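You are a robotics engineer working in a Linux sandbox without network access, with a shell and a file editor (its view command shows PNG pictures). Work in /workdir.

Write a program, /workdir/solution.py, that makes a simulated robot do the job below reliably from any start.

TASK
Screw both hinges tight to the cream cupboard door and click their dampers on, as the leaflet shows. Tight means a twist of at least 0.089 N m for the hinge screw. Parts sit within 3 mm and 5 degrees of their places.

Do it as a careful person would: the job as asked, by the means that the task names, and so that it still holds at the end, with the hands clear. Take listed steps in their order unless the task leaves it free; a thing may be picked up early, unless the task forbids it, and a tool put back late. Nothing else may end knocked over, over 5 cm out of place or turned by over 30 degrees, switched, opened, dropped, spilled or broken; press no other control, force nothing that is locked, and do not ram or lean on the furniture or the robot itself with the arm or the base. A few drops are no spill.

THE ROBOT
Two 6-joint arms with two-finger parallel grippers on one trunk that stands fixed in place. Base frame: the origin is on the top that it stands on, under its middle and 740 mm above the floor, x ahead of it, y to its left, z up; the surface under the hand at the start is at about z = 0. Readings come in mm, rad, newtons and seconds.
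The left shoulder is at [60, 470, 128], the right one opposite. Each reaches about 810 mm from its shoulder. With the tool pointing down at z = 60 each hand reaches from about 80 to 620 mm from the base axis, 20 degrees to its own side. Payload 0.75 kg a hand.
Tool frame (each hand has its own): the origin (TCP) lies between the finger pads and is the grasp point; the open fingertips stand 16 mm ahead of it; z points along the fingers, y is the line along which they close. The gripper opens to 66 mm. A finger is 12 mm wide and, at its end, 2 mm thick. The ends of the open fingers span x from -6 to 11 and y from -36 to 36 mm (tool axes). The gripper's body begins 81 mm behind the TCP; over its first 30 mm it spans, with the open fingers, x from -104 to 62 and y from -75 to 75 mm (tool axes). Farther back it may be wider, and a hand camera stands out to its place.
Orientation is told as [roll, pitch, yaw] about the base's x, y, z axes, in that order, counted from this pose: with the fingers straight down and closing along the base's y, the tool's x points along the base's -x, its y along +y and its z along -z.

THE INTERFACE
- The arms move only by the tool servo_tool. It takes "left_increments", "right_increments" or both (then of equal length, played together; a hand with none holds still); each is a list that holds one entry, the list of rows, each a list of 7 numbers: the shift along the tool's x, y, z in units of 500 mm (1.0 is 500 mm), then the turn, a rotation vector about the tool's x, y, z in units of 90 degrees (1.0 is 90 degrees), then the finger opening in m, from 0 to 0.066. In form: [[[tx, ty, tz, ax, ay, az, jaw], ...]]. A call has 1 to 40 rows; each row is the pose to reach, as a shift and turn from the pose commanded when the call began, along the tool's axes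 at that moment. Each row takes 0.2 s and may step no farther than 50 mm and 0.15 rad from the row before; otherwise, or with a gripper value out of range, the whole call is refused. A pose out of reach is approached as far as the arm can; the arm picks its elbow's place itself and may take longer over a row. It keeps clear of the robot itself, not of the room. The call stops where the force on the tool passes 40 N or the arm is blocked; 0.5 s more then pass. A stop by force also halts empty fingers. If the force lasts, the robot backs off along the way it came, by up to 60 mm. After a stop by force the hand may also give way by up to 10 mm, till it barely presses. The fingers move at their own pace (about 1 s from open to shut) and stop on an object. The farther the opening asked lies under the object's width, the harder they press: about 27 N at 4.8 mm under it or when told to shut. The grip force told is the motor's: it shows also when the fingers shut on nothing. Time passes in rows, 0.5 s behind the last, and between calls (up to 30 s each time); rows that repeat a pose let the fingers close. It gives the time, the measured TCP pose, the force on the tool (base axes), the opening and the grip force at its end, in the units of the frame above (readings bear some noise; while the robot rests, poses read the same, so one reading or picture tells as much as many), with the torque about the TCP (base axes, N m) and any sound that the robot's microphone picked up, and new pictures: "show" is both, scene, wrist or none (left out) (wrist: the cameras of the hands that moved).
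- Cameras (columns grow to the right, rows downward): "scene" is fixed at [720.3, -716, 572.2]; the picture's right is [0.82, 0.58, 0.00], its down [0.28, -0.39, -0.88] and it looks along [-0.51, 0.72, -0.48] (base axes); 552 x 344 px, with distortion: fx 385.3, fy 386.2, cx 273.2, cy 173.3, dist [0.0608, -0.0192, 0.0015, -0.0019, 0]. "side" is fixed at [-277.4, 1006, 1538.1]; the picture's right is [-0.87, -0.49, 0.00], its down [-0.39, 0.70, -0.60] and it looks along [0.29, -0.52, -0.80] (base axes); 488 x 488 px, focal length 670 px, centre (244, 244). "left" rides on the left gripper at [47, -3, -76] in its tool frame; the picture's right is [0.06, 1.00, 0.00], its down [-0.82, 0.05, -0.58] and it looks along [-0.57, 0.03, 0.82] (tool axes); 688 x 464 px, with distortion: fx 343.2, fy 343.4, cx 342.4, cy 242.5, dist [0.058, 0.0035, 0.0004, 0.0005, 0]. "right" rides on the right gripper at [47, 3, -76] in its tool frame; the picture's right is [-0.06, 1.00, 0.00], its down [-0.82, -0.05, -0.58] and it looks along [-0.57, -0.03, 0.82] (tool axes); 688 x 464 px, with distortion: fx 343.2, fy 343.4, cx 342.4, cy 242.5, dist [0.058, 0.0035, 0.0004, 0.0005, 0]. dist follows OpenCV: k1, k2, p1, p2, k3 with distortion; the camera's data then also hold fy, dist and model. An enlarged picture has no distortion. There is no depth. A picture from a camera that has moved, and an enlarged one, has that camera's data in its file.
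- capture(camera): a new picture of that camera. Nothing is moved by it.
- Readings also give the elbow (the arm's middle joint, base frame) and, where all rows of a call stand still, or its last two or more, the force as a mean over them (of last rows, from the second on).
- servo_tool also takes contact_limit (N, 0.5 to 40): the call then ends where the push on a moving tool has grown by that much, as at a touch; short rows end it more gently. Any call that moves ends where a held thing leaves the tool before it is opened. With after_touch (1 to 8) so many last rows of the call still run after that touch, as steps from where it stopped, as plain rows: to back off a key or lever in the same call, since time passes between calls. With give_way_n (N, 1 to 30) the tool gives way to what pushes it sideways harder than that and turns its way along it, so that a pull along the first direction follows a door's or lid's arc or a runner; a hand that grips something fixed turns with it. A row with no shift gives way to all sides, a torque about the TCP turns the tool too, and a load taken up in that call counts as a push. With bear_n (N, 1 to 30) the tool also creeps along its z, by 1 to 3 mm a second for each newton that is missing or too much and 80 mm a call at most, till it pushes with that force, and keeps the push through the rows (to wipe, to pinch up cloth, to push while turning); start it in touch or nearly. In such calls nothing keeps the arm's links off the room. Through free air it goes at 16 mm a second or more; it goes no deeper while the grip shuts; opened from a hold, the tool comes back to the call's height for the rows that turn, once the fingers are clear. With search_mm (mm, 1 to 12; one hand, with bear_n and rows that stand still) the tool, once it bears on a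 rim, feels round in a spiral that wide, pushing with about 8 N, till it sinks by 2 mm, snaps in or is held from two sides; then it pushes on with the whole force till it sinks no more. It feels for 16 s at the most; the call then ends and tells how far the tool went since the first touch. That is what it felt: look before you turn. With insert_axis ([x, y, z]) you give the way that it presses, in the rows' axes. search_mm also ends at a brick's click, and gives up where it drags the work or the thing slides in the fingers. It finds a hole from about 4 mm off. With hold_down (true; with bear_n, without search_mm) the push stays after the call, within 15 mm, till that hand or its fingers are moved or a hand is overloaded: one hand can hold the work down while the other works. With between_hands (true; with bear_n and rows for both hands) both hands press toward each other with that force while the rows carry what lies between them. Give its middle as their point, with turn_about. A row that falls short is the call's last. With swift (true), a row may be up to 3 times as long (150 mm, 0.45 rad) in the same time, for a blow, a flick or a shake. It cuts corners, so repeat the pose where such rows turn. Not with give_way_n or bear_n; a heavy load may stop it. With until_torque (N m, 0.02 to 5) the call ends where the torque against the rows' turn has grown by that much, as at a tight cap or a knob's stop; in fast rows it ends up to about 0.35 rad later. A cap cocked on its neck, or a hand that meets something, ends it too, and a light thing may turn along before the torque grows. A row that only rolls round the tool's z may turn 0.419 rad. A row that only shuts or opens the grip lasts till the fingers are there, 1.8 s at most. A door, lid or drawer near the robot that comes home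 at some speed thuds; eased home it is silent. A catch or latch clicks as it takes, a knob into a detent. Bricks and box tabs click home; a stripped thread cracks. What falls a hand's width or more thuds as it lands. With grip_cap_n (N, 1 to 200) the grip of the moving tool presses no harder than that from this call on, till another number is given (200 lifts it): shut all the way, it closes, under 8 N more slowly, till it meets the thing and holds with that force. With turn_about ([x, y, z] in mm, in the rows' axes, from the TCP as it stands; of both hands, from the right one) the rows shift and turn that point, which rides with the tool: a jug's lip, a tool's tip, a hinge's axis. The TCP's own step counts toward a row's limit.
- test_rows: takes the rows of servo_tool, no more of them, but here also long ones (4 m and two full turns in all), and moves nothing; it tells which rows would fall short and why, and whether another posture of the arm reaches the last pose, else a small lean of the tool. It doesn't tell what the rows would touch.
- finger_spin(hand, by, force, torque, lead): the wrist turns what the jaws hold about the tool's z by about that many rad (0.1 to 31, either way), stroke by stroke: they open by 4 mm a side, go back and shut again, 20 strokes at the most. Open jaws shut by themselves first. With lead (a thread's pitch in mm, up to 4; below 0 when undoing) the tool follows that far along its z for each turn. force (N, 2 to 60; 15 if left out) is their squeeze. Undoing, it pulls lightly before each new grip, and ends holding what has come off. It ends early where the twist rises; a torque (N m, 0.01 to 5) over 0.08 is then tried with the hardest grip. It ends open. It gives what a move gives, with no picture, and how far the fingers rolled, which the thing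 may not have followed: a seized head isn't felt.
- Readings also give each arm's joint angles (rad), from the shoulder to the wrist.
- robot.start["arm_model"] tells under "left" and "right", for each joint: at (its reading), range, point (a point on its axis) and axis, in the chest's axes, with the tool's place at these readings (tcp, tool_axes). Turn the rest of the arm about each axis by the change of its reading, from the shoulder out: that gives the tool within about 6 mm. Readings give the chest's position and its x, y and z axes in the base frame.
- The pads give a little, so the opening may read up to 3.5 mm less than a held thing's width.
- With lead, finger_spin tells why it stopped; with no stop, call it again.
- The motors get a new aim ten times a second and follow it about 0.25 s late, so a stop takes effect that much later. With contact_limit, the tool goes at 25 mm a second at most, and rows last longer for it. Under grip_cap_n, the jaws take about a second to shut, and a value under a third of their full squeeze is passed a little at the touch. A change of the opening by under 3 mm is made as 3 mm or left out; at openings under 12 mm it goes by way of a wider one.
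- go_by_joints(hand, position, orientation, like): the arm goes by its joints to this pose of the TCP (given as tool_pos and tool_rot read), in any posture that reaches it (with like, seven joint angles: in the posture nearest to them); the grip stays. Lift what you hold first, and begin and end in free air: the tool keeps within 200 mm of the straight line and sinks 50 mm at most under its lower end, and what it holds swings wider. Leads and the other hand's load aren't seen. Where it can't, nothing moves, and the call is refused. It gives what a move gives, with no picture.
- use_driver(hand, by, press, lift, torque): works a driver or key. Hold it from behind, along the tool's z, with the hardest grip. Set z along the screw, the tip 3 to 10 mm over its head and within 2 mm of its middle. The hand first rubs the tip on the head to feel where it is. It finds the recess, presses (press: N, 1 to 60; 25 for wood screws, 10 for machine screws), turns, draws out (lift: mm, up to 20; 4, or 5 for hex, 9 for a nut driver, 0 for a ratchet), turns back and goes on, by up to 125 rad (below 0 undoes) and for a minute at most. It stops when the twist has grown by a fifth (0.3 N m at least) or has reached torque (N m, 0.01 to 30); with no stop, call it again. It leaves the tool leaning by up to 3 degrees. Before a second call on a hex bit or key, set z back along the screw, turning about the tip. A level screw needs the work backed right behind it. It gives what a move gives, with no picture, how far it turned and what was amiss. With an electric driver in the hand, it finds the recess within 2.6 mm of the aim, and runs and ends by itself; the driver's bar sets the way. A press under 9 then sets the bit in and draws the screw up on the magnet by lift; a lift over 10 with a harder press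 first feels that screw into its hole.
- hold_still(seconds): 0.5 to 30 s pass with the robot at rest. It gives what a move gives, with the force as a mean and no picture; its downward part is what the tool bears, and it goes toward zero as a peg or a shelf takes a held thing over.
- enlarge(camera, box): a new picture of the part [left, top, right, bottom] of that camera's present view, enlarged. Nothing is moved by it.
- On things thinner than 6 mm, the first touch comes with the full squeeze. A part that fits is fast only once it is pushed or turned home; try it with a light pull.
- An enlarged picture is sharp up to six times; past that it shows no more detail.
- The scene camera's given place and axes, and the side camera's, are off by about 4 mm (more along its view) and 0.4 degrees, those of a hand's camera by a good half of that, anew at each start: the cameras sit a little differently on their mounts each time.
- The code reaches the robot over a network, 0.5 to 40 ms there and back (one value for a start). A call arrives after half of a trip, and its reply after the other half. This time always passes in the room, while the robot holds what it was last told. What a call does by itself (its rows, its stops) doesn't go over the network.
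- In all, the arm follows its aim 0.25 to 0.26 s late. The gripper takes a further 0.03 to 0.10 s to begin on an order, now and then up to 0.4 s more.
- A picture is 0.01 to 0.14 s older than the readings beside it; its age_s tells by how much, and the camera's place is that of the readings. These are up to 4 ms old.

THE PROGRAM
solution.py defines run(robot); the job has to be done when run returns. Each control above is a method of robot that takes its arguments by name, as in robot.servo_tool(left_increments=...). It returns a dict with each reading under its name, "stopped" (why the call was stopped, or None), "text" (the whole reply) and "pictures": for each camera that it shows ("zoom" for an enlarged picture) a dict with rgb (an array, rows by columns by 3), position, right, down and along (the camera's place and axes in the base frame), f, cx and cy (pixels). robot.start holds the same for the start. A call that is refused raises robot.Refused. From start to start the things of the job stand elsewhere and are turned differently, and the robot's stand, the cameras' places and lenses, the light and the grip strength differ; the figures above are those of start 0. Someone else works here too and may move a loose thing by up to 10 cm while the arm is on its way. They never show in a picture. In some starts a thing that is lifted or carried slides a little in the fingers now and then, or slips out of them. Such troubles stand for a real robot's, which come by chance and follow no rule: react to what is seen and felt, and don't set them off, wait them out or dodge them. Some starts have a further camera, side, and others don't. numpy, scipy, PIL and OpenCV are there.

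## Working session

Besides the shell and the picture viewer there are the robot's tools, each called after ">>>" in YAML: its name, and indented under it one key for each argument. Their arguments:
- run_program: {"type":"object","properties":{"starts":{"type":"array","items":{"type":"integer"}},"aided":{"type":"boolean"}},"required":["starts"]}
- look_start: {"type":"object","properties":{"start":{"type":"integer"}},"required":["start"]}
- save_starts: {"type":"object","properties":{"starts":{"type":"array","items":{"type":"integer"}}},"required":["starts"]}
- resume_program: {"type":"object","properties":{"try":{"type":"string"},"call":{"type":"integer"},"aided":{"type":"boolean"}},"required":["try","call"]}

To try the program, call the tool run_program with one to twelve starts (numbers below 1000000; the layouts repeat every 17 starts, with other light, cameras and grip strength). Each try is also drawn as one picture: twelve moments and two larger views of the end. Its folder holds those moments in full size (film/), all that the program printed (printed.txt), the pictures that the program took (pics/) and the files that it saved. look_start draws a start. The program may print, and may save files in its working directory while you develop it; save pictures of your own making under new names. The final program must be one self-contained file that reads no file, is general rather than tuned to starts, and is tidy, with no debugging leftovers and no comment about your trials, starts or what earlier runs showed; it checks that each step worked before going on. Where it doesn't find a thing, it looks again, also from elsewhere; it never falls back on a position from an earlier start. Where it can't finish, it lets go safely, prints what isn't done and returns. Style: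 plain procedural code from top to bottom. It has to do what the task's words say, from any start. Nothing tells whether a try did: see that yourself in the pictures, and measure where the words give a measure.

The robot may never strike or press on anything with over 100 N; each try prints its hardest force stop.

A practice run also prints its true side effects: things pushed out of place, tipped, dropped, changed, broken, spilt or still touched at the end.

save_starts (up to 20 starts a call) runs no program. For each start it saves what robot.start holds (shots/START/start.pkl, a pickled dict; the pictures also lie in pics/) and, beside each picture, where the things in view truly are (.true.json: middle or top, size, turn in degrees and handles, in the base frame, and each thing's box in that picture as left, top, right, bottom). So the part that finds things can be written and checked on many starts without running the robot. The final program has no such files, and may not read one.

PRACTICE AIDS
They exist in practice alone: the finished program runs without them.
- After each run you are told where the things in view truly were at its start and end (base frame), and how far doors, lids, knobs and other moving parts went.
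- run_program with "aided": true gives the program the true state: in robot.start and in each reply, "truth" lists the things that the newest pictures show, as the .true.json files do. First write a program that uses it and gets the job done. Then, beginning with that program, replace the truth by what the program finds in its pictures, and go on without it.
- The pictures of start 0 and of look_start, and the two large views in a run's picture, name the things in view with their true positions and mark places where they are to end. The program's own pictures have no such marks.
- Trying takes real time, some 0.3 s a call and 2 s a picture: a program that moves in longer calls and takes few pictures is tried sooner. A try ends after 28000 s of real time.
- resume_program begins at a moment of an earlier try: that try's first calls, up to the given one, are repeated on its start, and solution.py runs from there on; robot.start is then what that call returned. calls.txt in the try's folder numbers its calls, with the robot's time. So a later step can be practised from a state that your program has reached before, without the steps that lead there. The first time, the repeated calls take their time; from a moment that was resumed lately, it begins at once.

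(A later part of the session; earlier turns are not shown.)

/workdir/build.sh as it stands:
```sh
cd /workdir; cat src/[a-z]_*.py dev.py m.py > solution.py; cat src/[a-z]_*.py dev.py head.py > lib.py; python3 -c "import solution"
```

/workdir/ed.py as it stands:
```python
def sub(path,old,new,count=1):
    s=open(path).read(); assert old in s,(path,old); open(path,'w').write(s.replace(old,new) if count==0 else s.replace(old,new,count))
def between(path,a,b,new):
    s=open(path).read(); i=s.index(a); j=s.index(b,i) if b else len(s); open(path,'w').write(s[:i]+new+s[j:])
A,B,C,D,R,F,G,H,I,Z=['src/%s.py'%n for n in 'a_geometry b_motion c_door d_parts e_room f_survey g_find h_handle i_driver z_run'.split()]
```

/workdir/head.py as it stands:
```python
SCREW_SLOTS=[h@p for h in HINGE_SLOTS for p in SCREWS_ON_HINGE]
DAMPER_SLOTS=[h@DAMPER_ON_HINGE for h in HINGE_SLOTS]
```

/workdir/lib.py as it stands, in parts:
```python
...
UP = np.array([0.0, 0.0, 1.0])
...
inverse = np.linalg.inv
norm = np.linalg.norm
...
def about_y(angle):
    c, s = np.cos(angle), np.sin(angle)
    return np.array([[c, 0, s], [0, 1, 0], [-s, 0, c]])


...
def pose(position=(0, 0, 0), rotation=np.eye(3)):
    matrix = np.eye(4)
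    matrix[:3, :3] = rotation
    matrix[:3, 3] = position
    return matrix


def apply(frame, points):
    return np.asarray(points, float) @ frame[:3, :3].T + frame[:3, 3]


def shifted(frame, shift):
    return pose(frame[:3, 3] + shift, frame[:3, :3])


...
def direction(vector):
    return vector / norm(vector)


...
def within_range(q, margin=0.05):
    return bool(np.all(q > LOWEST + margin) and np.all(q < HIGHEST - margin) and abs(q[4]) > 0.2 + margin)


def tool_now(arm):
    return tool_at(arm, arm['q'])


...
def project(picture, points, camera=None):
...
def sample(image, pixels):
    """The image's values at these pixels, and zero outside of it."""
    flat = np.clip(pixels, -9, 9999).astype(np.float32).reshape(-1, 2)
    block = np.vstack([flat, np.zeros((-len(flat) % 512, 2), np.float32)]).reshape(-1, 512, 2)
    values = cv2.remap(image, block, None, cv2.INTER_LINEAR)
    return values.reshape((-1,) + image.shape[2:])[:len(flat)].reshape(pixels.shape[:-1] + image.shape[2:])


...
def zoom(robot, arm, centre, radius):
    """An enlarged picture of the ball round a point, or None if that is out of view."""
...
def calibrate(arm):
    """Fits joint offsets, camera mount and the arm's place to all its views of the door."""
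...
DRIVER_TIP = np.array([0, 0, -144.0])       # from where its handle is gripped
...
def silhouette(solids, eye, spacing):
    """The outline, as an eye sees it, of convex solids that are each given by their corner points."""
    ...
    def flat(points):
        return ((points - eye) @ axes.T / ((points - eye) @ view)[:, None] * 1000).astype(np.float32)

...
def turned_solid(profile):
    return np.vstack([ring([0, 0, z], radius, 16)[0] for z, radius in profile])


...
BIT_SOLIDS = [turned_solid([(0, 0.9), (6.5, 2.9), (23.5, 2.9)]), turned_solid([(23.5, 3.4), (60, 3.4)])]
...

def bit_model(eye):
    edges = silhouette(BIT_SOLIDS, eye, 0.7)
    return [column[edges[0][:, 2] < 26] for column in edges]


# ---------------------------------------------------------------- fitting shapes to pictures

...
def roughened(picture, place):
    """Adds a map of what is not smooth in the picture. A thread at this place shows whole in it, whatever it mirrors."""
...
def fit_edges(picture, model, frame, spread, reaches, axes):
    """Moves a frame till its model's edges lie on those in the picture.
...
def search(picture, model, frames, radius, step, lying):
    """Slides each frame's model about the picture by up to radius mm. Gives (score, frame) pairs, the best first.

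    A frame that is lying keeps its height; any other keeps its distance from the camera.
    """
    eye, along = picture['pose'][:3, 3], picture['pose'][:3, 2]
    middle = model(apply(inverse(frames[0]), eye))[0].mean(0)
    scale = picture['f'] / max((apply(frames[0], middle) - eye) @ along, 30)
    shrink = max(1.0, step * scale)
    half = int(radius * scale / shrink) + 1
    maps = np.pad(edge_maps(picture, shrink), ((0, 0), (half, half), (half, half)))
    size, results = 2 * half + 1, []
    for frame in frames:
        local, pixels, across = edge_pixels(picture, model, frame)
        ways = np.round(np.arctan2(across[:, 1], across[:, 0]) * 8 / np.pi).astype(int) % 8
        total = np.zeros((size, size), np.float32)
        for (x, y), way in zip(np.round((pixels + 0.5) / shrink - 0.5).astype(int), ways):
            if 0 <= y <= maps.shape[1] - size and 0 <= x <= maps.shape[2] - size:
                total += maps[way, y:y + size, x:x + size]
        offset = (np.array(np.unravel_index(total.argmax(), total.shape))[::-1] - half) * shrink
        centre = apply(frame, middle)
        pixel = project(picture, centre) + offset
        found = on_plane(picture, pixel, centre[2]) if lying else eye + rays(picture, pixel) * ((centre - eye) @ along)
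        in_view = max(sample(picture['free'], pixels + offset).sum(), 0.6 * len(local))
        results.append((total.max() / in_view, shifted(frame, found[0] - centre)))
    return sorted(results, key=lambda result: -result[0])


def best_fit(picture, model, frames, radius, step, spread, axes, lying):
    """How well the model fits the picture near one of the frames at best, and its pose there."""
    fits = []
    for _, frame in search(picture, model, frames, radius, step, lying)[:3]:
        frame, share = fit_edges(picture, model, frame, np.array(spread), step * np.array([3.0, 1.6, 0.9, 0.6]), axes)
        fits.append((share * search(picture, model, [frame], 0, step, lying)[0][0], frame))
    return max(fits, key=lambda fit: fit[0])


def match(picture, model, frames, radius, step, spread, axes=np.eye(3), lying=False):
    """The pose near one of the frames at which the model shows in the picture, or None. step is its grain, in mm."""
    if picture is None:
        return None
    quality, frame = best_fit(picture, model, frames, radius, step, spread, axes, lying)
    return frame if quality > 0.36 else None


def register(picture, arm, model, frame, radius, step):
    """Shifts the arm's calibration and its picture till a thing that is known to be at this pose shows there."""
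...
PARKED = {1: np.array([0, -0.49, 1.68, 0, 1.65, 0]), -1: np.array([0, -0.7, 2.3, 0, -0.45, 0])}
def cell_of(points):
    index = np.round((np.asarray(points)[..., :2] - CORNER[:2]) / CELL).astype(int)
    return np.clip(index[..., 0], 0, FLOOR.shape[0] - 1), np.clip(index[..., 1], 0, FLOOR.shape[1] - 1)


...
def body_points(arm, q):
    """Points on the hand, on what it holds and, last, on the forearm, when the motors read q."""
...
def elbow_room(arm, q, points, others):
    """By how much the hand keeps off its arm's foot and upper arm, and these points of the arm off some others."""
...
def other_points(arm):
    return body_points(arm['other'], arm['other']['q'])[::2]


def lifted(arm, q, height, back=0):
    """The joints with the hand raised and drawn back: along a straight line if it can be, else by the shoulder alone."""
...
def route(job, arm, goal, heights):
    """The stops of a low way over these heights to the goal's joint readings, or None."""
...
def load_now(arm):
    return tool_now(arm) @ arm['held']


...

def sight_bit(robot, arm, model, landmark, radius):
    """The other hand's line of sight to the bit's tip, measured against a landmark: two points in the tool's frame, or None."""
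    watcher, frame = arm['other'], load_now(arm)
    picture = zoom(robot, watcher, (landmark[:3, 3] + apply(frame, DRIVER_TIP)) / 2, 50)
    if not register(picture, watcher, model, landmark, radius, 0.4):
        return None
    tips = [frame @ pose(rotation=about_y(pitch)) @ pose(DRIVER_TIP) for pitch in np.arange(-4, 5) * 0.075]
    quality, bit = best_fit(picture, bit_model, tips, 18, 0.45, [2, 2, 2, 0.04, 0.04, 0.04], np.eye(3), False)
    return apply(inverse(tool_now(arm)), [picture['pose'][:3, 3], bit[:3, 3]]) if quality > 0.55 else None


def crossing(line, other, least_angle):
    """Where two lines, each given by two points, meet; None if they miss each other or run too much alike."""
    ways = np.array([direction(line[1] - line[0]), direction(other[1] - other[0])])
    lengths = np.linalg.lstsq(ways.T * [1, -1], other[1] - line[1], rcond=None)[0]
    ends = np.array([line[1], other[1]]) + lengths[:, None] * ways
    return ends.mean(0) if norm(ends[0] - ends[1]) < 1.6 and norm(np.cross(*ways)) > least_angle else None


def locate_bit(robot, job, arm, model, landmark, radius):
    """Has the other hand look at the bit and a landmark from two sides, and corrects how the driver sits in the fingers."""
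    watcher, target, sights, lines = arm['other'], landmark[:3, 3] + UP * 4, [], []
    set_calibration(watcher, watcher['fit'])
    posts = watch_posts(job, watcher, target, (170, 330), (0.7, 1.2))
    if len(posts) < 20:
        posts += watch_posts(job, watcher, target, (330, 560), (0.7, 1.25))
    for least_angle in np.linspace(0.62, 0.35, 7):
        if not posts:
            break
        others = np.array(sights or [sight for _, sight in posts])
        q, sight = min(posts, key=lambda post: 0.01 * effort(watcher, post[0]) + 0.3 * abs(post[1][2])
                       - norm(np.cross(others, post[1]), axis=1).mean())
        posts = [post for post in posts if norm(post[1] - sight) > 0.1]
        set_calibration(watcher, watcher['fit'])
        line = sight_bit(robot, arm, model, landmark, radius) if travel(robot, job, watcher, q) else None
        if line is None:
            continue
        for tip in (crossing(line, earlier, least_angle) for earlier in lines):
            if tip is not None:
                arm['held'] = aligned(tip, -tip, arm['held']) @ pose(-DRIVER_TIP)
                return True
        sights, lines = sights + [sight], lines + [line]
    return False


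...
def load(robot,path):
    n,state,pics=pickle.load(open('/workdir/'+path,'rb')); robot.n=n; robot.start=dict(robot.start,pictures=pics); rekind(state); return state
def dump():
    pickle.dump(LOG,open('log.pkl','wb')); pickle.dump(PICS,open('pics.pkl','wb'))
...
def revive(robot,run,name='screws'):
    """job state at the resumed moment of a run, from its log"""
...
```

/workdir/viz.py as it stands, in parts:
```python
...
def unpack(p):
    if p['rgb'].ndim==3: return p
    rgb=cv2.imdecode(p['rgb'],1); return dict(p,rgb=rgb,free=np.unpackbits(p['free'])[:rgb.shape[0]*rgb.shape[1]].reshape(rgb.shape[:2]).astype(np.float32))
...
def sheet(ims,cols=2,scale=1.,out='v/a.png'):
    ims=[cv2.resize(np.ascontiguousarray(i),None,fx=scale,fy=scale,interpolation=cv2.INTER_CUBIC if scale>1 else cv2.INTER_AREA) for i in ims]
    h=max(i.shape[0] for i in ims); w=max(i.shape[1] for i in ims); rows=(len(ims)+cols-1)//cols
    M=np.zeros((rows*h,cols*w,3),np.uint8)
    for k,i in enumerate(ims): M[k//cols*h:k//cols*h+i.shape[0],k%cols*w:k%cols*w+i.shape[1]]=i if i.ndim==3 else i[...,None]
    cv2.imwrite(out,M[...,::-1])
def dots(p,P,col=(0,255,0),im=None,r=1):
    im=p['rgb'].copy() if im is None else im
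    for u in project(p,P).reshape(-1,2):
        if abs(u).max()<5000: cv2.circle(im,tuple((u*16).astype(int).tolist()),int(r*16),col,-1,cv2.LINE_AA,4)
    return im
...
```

```bash
cd /workdir && cat > t.py <<'E'
from viz import *
B=pickle.load(open('bitpics.pkl','rb')); E=[];Lm=[]
def err(p,F,off):
    t=p['tip']+off; e=p['pose'][:3,3]; s=direction(t-e); d=F[:3,3]-e; d=d*((t-e)@s)/(d@s)-(t-e)
    a=np.array(p['shaft']['axis']); a2=a-s*(a@s); return d@a2/(a2@a2), d@direction(np.cross(a,s))
if __name__=='__main__':
  for p in B:
    f=p['fits']; Lm.append((f[0][0],f[0][1],norm((f[0][2]-f[0][3])[:3,3])))
    if len(f)>1 and p['tip'] is not None: E.append((*err(p,f[1][2],(f[0][2]-f[0][3])[:3,3]),f[1][1],int(p['run'][9:]),p['n'],f[0][1],f[0][0]=='head_model'))
  E=np.array(E); ok=E[:,2]>0.55; print(len(E),ok.sum(),np.percentile(E[ok,0],[1,5,25,50,75,90,95,99]),np.percentile(E[ok,1],[1,5,25,50,75,95,99]))
  bad=ok&((abs(E[:,0])>2.5)|(abs(E[:,1])>2)); print(bad.sum()); print(E[bad][:45])
  for m in ('head_model','block_hole_model'): print(m,np.percentile([q for n,q,d in Lm if n==m],[0,5,10,25,50]),np.percentile([d for n,q,d in Lm if n==m],[50,75,90,95,100]))
E
python3 t.py; cp t.py biterr.py
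```

```text
356 347 [-1.52 -1.   -0.35  0.12 12.37 29.19 57.65 61.46] [-2.09 -1.   -0.17  0.3   0.86  3.45  8.43]
125
[[ 29.15   0.87   0.61 205.   574.     0.41   1.  ]
 [ 11.28  -0.29   0.62 205.   576.     0.63   1.  ]
 [  8.04   0.5    0.63 205.   579.     0.47   1.  ]
 [  2.57   0.49   0.72 206.   590.     0.61   1.  ]
 [ 11.32  -0.79   0.65 206.   614.     0.63   0.  ]
 [ 12.38  -1.26   0.61 206.   620.     0.77   0.  ]
 [ 22.05  -7.24   0.69 206.   622.     0.8    0.  ]
 [ 15.95  -0.8    0.59 207.   711.     0.5    1.  ]
 [  9.7    0.02   0.64 207.   766.     0.55   1.  ]
 [ 12.99   0.5    0.76 207.   791.     0.42   0.  ]
 [ 17.64   0.91   0.67 207.   794.     0.47   0.  ]
 [ 17.82  -0.71   0.67 209.   462.     0.45   1.  ]
 [ 37.23  -2.93   0.63 209.   567.     0.74   0.  ]
 [  9.05  -0.58   0.66 209.   570.     0.65   0.  ]
 [  7.81  -2.01   0.68 209.   576.     0.77   0.  ]
 [ -0.01  -2.16   0.68 209.   581.     0.75   0.  ]
 [ 10.6    0.58   0.57 210.   596.     0.58   1.  ]
 [ 16.23  -0.09   0.73 210.   625.     0.68   0.  ]
 [ -0.34   2.02   0.66 210.   635.     0.5    0.  ]
 [ 20.89  -6.89   0.74 210.   637.     0.53   0.  ]
 [ 12.68  -1.27   0.76 210.   639.     0.56   0.  ]
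 [ 11.22   1.34   0.73 210.   644.     0.56   0.  ]
 [ 27.18   0.13   0.67 210.   646.     0.53   0.  ]
 [  7.32   2.43   0.71 210.   650.     0.5    0.  ]
 [ 15.99  -1.34   0.74 210.   658.     0.53   0.  ]
 [ 14.69   0.53   0.73 210.   660.     0.52   0.  ]
 [ 15.36   1.84   0.66 210.   662.     0.45   0.  ]
 [ -0.3    2.34   0.64 210.   666.     0.37   0.  ]
 [ 35.42  -1.39   0.71 210.   671.     0.58   0.  ]
 [ 15.57   1.58   0.68 210.   673.     0.52   0.  ]
 [ 32.24  -0.28   0.69 210.   676.     0.57   0.  ]
 [ 48.78   3.52   0.56 210.   679.     0.52   0.  ]
 [ -3.35   0.2    0.59 210.   681.     0.45   0.  ]
 [ 22.74   2.67   0.59 210.   687.     0.47   0.  ]
 [  7.42   1.19   0.72 210.   689.     0.44   0.  ]
 [ 16.88   2.14   0.61 210.   691.     0.5    0.  ]
 [ 24.09  -0.92   0.74 210.   694.     0.69   0.  ]
 [ 36.62   3.27   0.6  210.   706.     0.59   0.  ]
 [ 43.7   -1.83   0.69 210.   709.     0.7    0.  ]
 [ 35.63   0.12   0.71 210.   711.     0.59   0.  ]
 [ 43.97   2.71   0.64 210.   714.     0.4    0.  ]
 [ 62.21  -1.08   0.72 210.   717.     0.45   0.  ]
 [ 58.15   0.29   0.75 210.   719.     0.39   0.  ]
 [ 58.67   0.73   0.65 210.   721.     0.44   0.  ]
 [ 32.34   0.3    0.59 210.   725.     0.53   0.  ]]
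head_model [0.35 0.44 0.46 0.5  0.57] [1.61 2.42 3.22 3.78 5.36]
block_hole_model [0.   0.36 0.39 0.45 0.56] [2.82 4.55 7.83 8.25 9.57]
```

```bash
cd /workdir && python3 - <<'E'
from ed import *
sub(D,"Gives (score, frame) pairs, the best first.","Gives a score and a frame for each.")
sub(D,"    return sorted(results, key=lambda result: -result[0])\n","    return results\n")
sub(D,"in search(picture, model, frames, radius, step, lying)[:3]:","in sorted(search(picture, model, frames, radius, step, lying), key=lambda result: -result[0])[:3]:")
sub(D,'''def bit_model(eye):
    edges = silhouette(BIT_SOLIDS, eye, 0.7)
    return [column[edges[0][:, 2] < 26] for column in edges]
''','''def bit_model(eye, length=26):
    edges = silhouette(BIT_SOLIDS, eye, 0.7)
    return [column[edges[0][:, 2] < length] for column in edges]


def point_model(eye):
    return bit_model(eye, 12)


def beyond_point_model(eye):
    """Where the sides of the bit would show if it went on past its point."""
    edges = silhouette([turned_solid([(-20, 2.9), (20, 2.9)])], eye, 0.7)
    return [column[abs(edges[0][:, 2] + 3) < 6] for column in edges]
''')
E
grep -n "search(" src/*.py; sh build.sh; cat > t.py <<'E'
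from biterr import *
import time
def find_point(picture, bit):
    frames=[bit @ pose(UP*s) for s in np.arange(-40,8,0.5)]
    here,beyond=(np.array([s for s,_ in search(picture,m,frames,0,0.3,False)]) for m in (point_model,beyond_point_model))
    return frames,here,beyond
R=[]; t0=time.time()
for p in B:
    f=p['fits']
    if len(f)>1 and p['tip'] is not None and f[1][1]>0.5:
        p=unpack(p); off=(f[0][2]-f[0][3])[:3,3]
        frames,here,beyond=find_point(p,f[1][2])
        R.append((np.array([err(p,F,off) for F in frames]),here,beyond,p['run'],p['n'],sample(p['free'],project(p,p['tip']+off).reshape(1,2))[0]))
pickle.dump(R,open('bitR.pkl','wb')); print(time.time()-t0)
for w in (0,0.5,0.7,1.0):
    e=np.array([r[0][np.argmax(r[1]-w*r[2])] for r in R if r[5]>0.5 and r[0][0,0]<0]); print(w,len(e),(abs(e[:,0])>2.5).sum(),np.percentile(e[:,0],[1,5,25,50,75,95,99]))
E
python3 t.py
```

```text
src/d_parts.py:228:def search(picture, model, frames, radius, step, lying):
src/d_parts.py:259:    for _, frame in sorted(search(picture, model, frames, radius, step, lying), key=lambda result: -result[0])[:3]:
src/d_parts.py:261:        fits.append((share * search(picture, model, [frame], 0, step, lying)[0][0], frame))
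82.87899684906006
0 332 84 [-1.88 -1.25 -0.67 -0.19  2.44 31.58 43.79]
0.5 332 40 [-2.13 -1.37 -0.84 -0.38  0.31 21.7  34.35]
0.7 332 38 [-2.13 -1.38 -0.85 -0.4   0.23 20.89 32.33]
1.0 332 35 [-3.02 -1.44 -0.87 -0.44  0.16  9.85 32.24]
```

```bash
cd /workdir && cat > t.py <<'E'
from biterr import *
R=pickle.load(open('bitR.pkl','rb')); idx={(p['run'],p['n']):p for p in B}; ims=[]
for e,here,beyond,run,n,free in R:
    k=np.argmax(here-beyond)
    if free>0.5 and e[0,0]<0 and abs(e[k,0])>2.5:
        p=unpack(idx[run,n]); f=p['fits']; F=f[1][2]@pose(UP*(-40+0.5*k)); im=p['rgb'].copy(); k0=abs(e[:,0]).argmin()
        dots(p,apply(F,point_model(apply(inverse(F),p['pose'][:3,3]))[0]),(0,255,0),im,1.3); dots(p,apply(f[1][2],[[0,0,0]]),(255,255,0),im,4);dots(p,p['tip']+(f[0][2]-f[0][3])[:3,3],(255,0,0),im,4)
        im=cv2.resize(im,(300,202),interpolation=cv2.INTER_AREA); cv2.putText(im,'%s %d %.2f-%.2f|%.2f-%.2f'%(run[9:],n,here[k],beyond[k],here[k0],beyond[k0]),(2,12),0,0.45,(255,0,0),1); ims.append(im)
print(len(ims)); sheet(ims[::2][:20],5)
E
python3 t.py
```

```text
35
```

View /workdir/v/a.png

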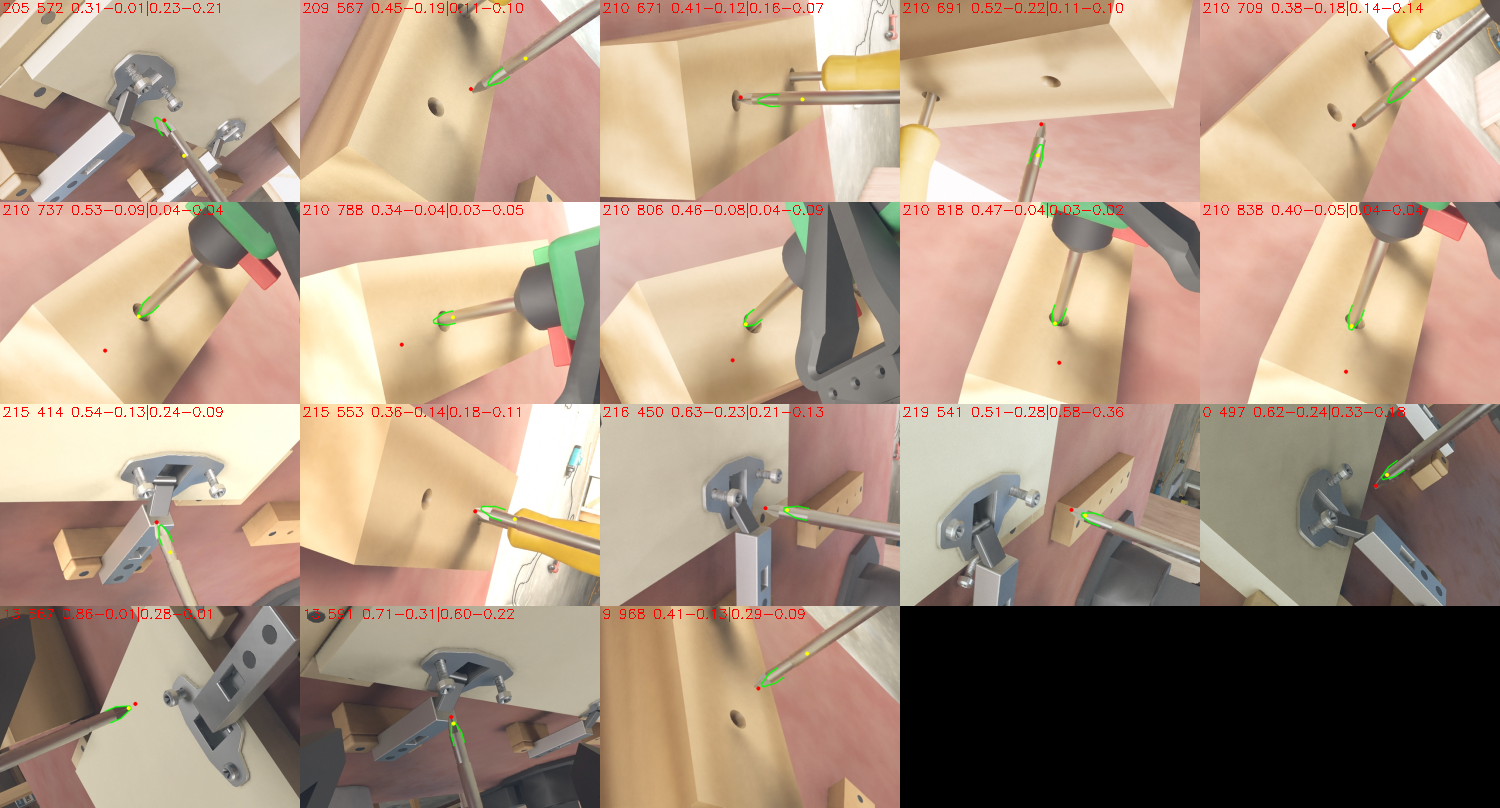

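```bash
cd /workdir && cat > t.py <<'E'
from biterr import *
import time,sys
def shaft_model(eye):
    edges = silhouette([turned_solid([(0, 3.2), (70, 3.2)])], eye, 1.0)
    return [column[abs(edges[0][:, 2] - 32) < 24] for column in edges]
def find_bit(picture, tips):
    q,shaft=best_fit(picture, shaft_model, tips, 18, 0.45, [2, 2, 2, 0.04, 0.04, 0.04], np.eye(3), False)
    frames=[shaft @ pose(UP*s) for s in np.arange(-35,25,0.5)]
    here,beyond=(np.array([s for s,_ in search(picture,m,frames,0,0.4,False)]) for m in (point_model,beyond_point_model))
    k=np.argmax(here-beyond)
    bit,share=fit_edges(picture,bit_model,frames[k],np.array([1,1,1,0.02,0.02,0.02]),[0.8,0.5,0.3],np.eye(3))
    return q,here[k],beyond[k],share,frames[k],bit,frames,here,beyond
R=[]; t0=time.time()
for p in B:
    f=p['fits']
    if len(f)>1 and p['tip'] is not None and not (p['run'].endswith('210') and p['n']>700):
        p=unpack(p); off=(f[0][2]-f[0][3])[:3,3]
        first=shifted(f[1][3],off); frame=first@pose(-DRIVER_TIP)@pose(rotation=about_y(0.3))
        if abs(err(p,frame@pose(DRIVER_TIP),off)[0])>12: 
            frame=pose(p['tip']+off+[1,-1,2],frame[:3,:3])@pose(-DRIVER_TIP)
        tips=[frame @ pose(rotation=about_y(pitch)) @ pose(DRIVER_TIP) for pitch in np.arange(-4, 5) * 0.075]
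        r=find_bit(p,tips)
        R.append((p['run'],p['n'],r,err(p,r[4],off),err(p,r[5],off),np.array([err(p,F,off) for F in r[6]]),err(p,frame@pose(DRIVER_TIP),off)))
pickle.dump(R,open('bitR.pkl','wb')); print(len(R),time.time()-t0)
X=np.array([[*r[2][:4],*r[3],*r[4]] for r in R]); bad=(abs(X[:,6])>2.5)|(abs(X[:,7])>2.5)
print(bad.sum()); print(np.c_[X[bad],[[int(r[0][9:]),r[1]] for r,b in zip(R,bad) if b]]); print(np.percentile(X[~bad],[1,5,50,95],axis=0))
E
python3 t.py
```

```text
319 153.54464387893677
17
[[  0.75   0.67   0.13   0.99   2.37   0.26   2.94   0.56 207.   794.  ]
 [  0.8    0.41   0.23   0.81   6.58   2.02   5.36   1.23 210.   505.  ]
 [  0.74   0.53   0.08   0.97  -3.53  -0.08  -2.95   0.17 210.   681.  ]
 [  0.75   0.76   0.03   0.98  -0.73   3.39  -0.36   3.28 213.   663.  ]
 [  0.8    0.33   0.02   0.66  -3.83   1.09  -4.3    1.29 215.   427.  ]
 [  0.84   0.45   0.25   0.84   6.98   0.81   6.27   0.13 216.   452.  ]
 [  0.78   0.46   0.23   0.83   7.49   0.43   6.35  -0.16 218.   416.  ]
 [  0.77   0.68   0.01   0.96   0.02   2.46   0.14   2.56 220.   972.  ]
 [  0.69   0.51   0.3    0.87  14.05   4.34  14.32   4.34   0.   494.  ]
 [  0.79   0.77   0.03   0.99   0.     3.24   0.4    3.26   0.   540.  ]
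 [  0.86   0.71   0.05   1.     0.35   3.34   0.22   3.26   0.   549.  ]
 [  0.77   0.72   0.2    0.93   3.83  -0.47   4.1   -0.65  13.   564.  ]
 [  0.73   0.38   0.17   0.87   9.12  -1.37   9.04  -1.03  13.   567.  ]
 [  0.79   0.77   0.04   1.     4.02   0.16   4.61   0.29  13.   570.  ]
 [  0.64   0.44   0.04   0.65 -31.24  -0.54 -31.18  -0.73   4.   516.  ]
 [  0.74   0.53   0.28   0.87   3.57   1.01   2.82   0.34   8.   399.  ]
 [  0.79   0.55   0.02   0.87  25.99  -7.73  26.43  -7.68   9.   957.  ]]
[[ 0.5   0.45  0.01  0.82 -2.11 -1.5  -1.61 -1.25]
 [ 0.58  0.55  0.02  0.89 -1.63 -1.03 -1.2  -0.9 ]
 [ 0.75  0.72  0.04  0.99 -0.64  0.28 -0.31  0.18]
 [ 0.85  0.84  0.15  1.    0.64  1.68  1.07  1.57]]
```

```bash
cd /workdir && cat > t.py <<'E'
from biterr import *
R={(r[0],r[1]):r for r in pickle.load(open('bitR.pkl','rb'))}; X=[]; ims=[]
for p in B:
    f=p['fits']; r=R.get((p['run'],p['n']))
    if r is None or r[2][1]-r[2][2]<0.45: continue
    p=unpack(p); slot=f[0][3]; e=p['pose'][:3,3]; s=direction(slot[:3,3]-e); flat=lambda v:v-s*(v@s)
    def at(P,ref): return e+(P-e)*((ref-e)@s)/((P-e)@s)
    off=at(r[2][5][:3,3],p['tip'])-p['tip']
    if f[0][0]=='head_model':
        sc=[c for c in p['screws'] if norm((c-slot[:3,3])[:2])<4 and c[2]>23]
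        if not sc: continue
        true=np.r_[sc[0][:2],sc[0][2]+5.5]; row=[]
        for pic,m in ((p,head_model),(p,started_model),(roughened(p,slot[:3,3]),started_model)):
            q,F=best_fit(pic,m,[slot],6,0.4,[1,1,1,0,0,0],np.eye(3),False); row+=[q,norm(flat(at(F[:3,3],true)-true-off))]
        X.append(row+[int(p['run'][9:]),p['n']])
X=np.array(X); print(len(X))
for k in range(3): print(np.percentile(X[:,2*k],[0,2,10,50]),np.percentile(X[:,2*k+1],[50,90,97,100]),(X[:,2*k+1]>2).sum())
print(X[X[:,1:6:2].max(1)>2])
E
python3 t.py
```

```text
183
[0.36 0.41 0.46 0.57] [0.56 0.97 1.13 3.  ] 1
[0.26 0.38 0.48 0.6 ] [0.57 0.99 1.18 2.95] 1
[0.35 0.39 0.44 0.6 ] [0.78 1.26 1.52 2.57] 2
[[   0.46    3.      0.49    2.95    0.51    2.57  205.    579.  ]
 [   0.44    0.99    0.49    1.07    0.35    2.38    9.   1308.  ]]
```

```bash
cd /workdir && python3 - <<'E'
from ed import *
between(D,"def bit_model(","# ---------------------------------------------------------------- fitting shapes",'''def bit_model(eye, length=26):
    """The outline of the driver's bit. Its origin is at its point."""
    edges = silhouette(BIT_SOLIDS, eye, 0.7)
    return [column[edges[0][:, 2] < length] for column in edges]


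def point_model(eye):
    return bit_model(eye, 12)


def shaft_model(eye, middle=32, reach=24):
    """The two sides of the driver's shaft, along a stretch of it."""
    edges = silhouette([turned_solid([(middle - 2 * reach, 3.1), (middle + 2 * reach, 3.1)])], eye, 0.8)
    return [column[abs(edges[0][:, 2] - middle) < reach] for column in edges]


def beyond_point_model(eye):
    """Where the sides of the shaft would show if it went on past its point."""
    return shaft_model(eye, -3, 6)


''')
between(I,"def sight_bit(","def crossing",'''def find_bit(picture, frames):
    """The pose of the bit near one of the frames, or None. Finds the driver's shaft first, and then where that ends."""
    shaft = match(picture, shaft_model, frames, 18, 0.45, [2, 2, 2, 0.04, 0.04, 0.04])
    if shaft is None:
        return None
    ends = [shaft @ pose(UP * shift) for shift in np.arange(-35, 25, 0.5)]
    here, beyond = (np.array([score for score, _ in search(picture, model, ends, 0, 0.4, False)])
                    for model in (point_model, beyond_point_model))
    if max(here - beyond) < 0.42:
        return None
    return fit_edges(picture, bit_model, ends[np.argmax(here - beyond)], np.repeat([1, 0.02], 3), [0.8, 0.5, 0.3], np.eye(3))[0]


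def sight_bit(robot, arm, model, landmark, radius):
    """The other hand's line of sight to the bit's tip, measured against a landmark: two points in the tool's frame, or None."""
    watcher, frame = arm['other'], load_now(arm)
    picture = zoom(robot, watcher, (landmark[:3, 3] + apply(frame, DRIVER_TIP + UP * 10)) / 2, 50)
    if not register(picture, watcher, model, landmark, radius, 0.4):
        return None
    bit = find_bit(picture, [frame @ pose(rotation=about_y(pitch)) @ pose(DRIVER_TIP) for pitch in np.arange(-4, 5) * 0.075])
    return None if bit is None else apply(inverse(tool_now(arm)), [picture['pose'][:3, 3], bit[:3, 3]])


''')
sub(I,"            if tip is not None:\n","            if tip is not None and abs(norm(tip) - norm(DRIVER_TIP)) < 20:\n")
E
sh build.sh; grep -n "FAILED" runs/055_start205/trace.txt | head -4 | cut -c1-150;  grep -n "FAILED" runs/055_start210/trace.txt | head -8 | cut -c1-150; grep -c FAILED runs/05[05]*/trace.txt | tr '\n' ' '
```

```text
417:581-581 travel FAILED l [-0.1   0.3   2.05 -1.29  1.3  -1.96] None
419:581-581 travel FAILED l [ 0.   -0.49  1.68  0.    1.65  0.  ] None
420:581-581 travel FAILED l [ 0.   -0.49  1.68  0.    1.65  0.  ] None
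422:581-581 travel FAILED l [ 0.   -0.49  1.68  0.    1.65  0.  ] None
382:494-494 travel FAILED l [-1.45  0.32  1.97  1.5   0.54  2.94] None
387:497-497 travel FAILED l [-0.68 -0.03  2.37 -1.47  0.89  0.62] None
388:497-497 travel FAILED l [-0.49  0.57  1.65 -1.19  1.58  0.52] None
389:497-497 travel FAILED l [-0.73  0.33  1.81 -1.15  0.76  0.8 ] None
390:497-497 travel FAILED l [-1.43 -0.02  2.52  2.08  0.78 -0.35] None
391:497-497 travel FAILED l [-0.72 -0.04  2.27 -1.68  0.81 -0.06] None
763:824-824 travel FAILED l [-0.75  0.9   0.64 -1.27  1.26 -0.72] None
runs/050_start0/trace.txt:3 runs/050_start13/trace.txt:2 runs/050_start4/trace.txt:0 runs/050_start7/trace.txt:0 runs/050_start8/trace.txt:1 runs/050_start9/trace.txt:0 runs/055_start205/trace.txt:14 runs/055_start206/trace.txt:0 runs/055_start207/trace.txt:5 runs/055_start209/trace.txt:0 runs/055_start210/trace.txt:7 runs/055_start213/trace.txt:0 runs/055_start214/trace.txt:37 runs/055_start215/trace.txt:0 runs/055_start216/trace.txt:0 runs/055_start218/trace.txt:0 runs/055_start219/trace.txt:0 runs/055_start220/trace.txt:4 
```

```bash
cd /workdir && grep -c find_bit src/i_driver.py && cat >> viz.py <<'E'
def at_call(run,n,name='screws'):
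    class Ro: pass
    ro=Ro(); r=[x for m,_,_,x in pickle.load(open(f'runs/{run}/log.pkl','rb')) if m<=n and 'time' in x][-1]; ro.start=r
    job=revive(ro,run,name)
    for a in job['arms'].values(): calibrate(a)
    return job
E
cat > t.py <<'E'
from viz import *
for run,n,goal in (('055_start205',581,PARKED[1]),('055_start210',497,[-0.68,-0.03,2.37,-1.47,0.89,0.62]),('055_start210',497,PARKED[1])):
    job=at_call(run,n); L,Rr=job['arms'].values(); goal=np.array(goal)
    pts=body_points(L,L['q']); o=other_points(L)
    print(run,L['q'],tool_now(L)[:3,3],'room',elbow_room(L,L['q'],pts,o),'roomy',(pts[:,2]-job['roomy'][cell_of(pts)]).min(),'snug',(pts[:,2]-job['snug'][cell_of(pts)]).min(),'tall',(pts[:,2]-job['tall'][cell_of(pts)]).min())
    print(' right',tool_now(Rr)[:3,3],Rr['q'],'goal room',elbow_room(L,goal,body_points(L,goal),o),route(job,L,goal,job['roomy']))
    for back in (0,-50,60,140):
        print('  ',back,[(h,int(elbow_room(L,q,body_points(L,q),o).min())) for h in (0,15,30,55,90,140,200,280) for q in [lifted(L,L['q'],h,back)] if within_range(q,0)])
E
python3 t.py
```

```text
2
055_start205 [-1.19 -0.16  2.37  0.53  0.31 -1.7 ] [-195.64  166.09  100.43] room [157.75 132.65   7.18] roomy 26.743885216200837 snug 31.743885216200837 tall 66.74388521620084
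 right [-96.61 127.4  196.39] [ 1.16  0.48  1.69 -0.02 -0.6  -0.03] goal room [261.44 172.38 257.86] None
   0 [(0, 7), (15, 5), (30, 1), (55, -6), (90, -12), (140, -5), (200, 35), (280, 67)]
   -50 [(0, -31), (15, -37), (30, -34), (55, -40), (90, -37), (140, -20), (200, -5), (280, 34)]
   60 [(0, 63), (15, 60), (30, 57), (55, 49), (90, 45), (140, 48), (200, 71), (280, 119)]
   140 [(0, 30), (15, 39), (30, 49), (55, 63), (90, 80), (140, 110), (200, 130), (280, 168)]
055_start210 [-0.65  1.07  0.62 -1.13  1.44 -2.93] [ -3.8  -72.6   80.87] room [453.23 143.54  26.84] roomy 2.732733872399777 snug 7.732733872399777 tall 42.73273387239978
 right [-96.54 -75.42 194.73] [ 1.05  0.14  2.25  0.07 -0.83 -0.09] goal room [170.33 138.46 126.52] [array([-0.65,  0.62,  0.62, -1.13,  1.44, -2.93]), array([-0.68, -0.07,  2.35, -1.42,  0.9 ,  0.55]), array([-0.68, -0.03,  2.37, -1.47,  0.89,  0.62])]
   0 [(0, 26), (15, 18), (30, 12), (55, 5), (90, -1), (140, 9), (200, 31), (280, 82)]
   -50 [(0, 26), (15, 18), (30, 11), (55, 5), (90, -1), (140, 9), (200, 31), (280, 82)]
   60 [(0, 15), (15, 7), (30, -1), (55, -16), (90, -32), (140, 9), (200, 31), (280, 82)]
   140 [(0, 25), (15, 20), (30, 13), (55, 4), (90, 0), (140, 13), (200, 31), (280, 82)]
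055_start210 [-0.65  1.07  0.62 -1.13  1.44 -2.93] [ -3.8  -72.6   80.87] room [453.23 143.54  26.84] roomy 2.732733872399777 snug 7.732733872399777 tall 42.73273387239978
 right [-96.54 -75.42 194.73] [ 1.05  0.14  2.25  0.07 -0.83 -0.09] goal room [261.44 175.14 427.39] [array([-0.65,  1.06,  0.59, -1.13,  1.46, -2.96]), array([ 0.  , -0.49,  1.68, -0.  ,  1.65,  0.  ])]
   0 [(0, 26), (15, 18), (30, 12), (55, 5), (90, -1), (140, 9), (200, 31), (280, 82)]
   -50 [(0, 26), (15, 18), (30, 11), (55, 5), (90, -1), (140, 9), (200, 31), (280, 82)]
   60 [(0, 15), (15, 7), (30, -1), (55, -16), (90, -32), (140, 9), (200, 31), (280, 82)]
   140 [(0, 25), (15, 20), (30, 13), (55, 4), (90, 0), (140, 13), (200, 31), (280, 82)]
```

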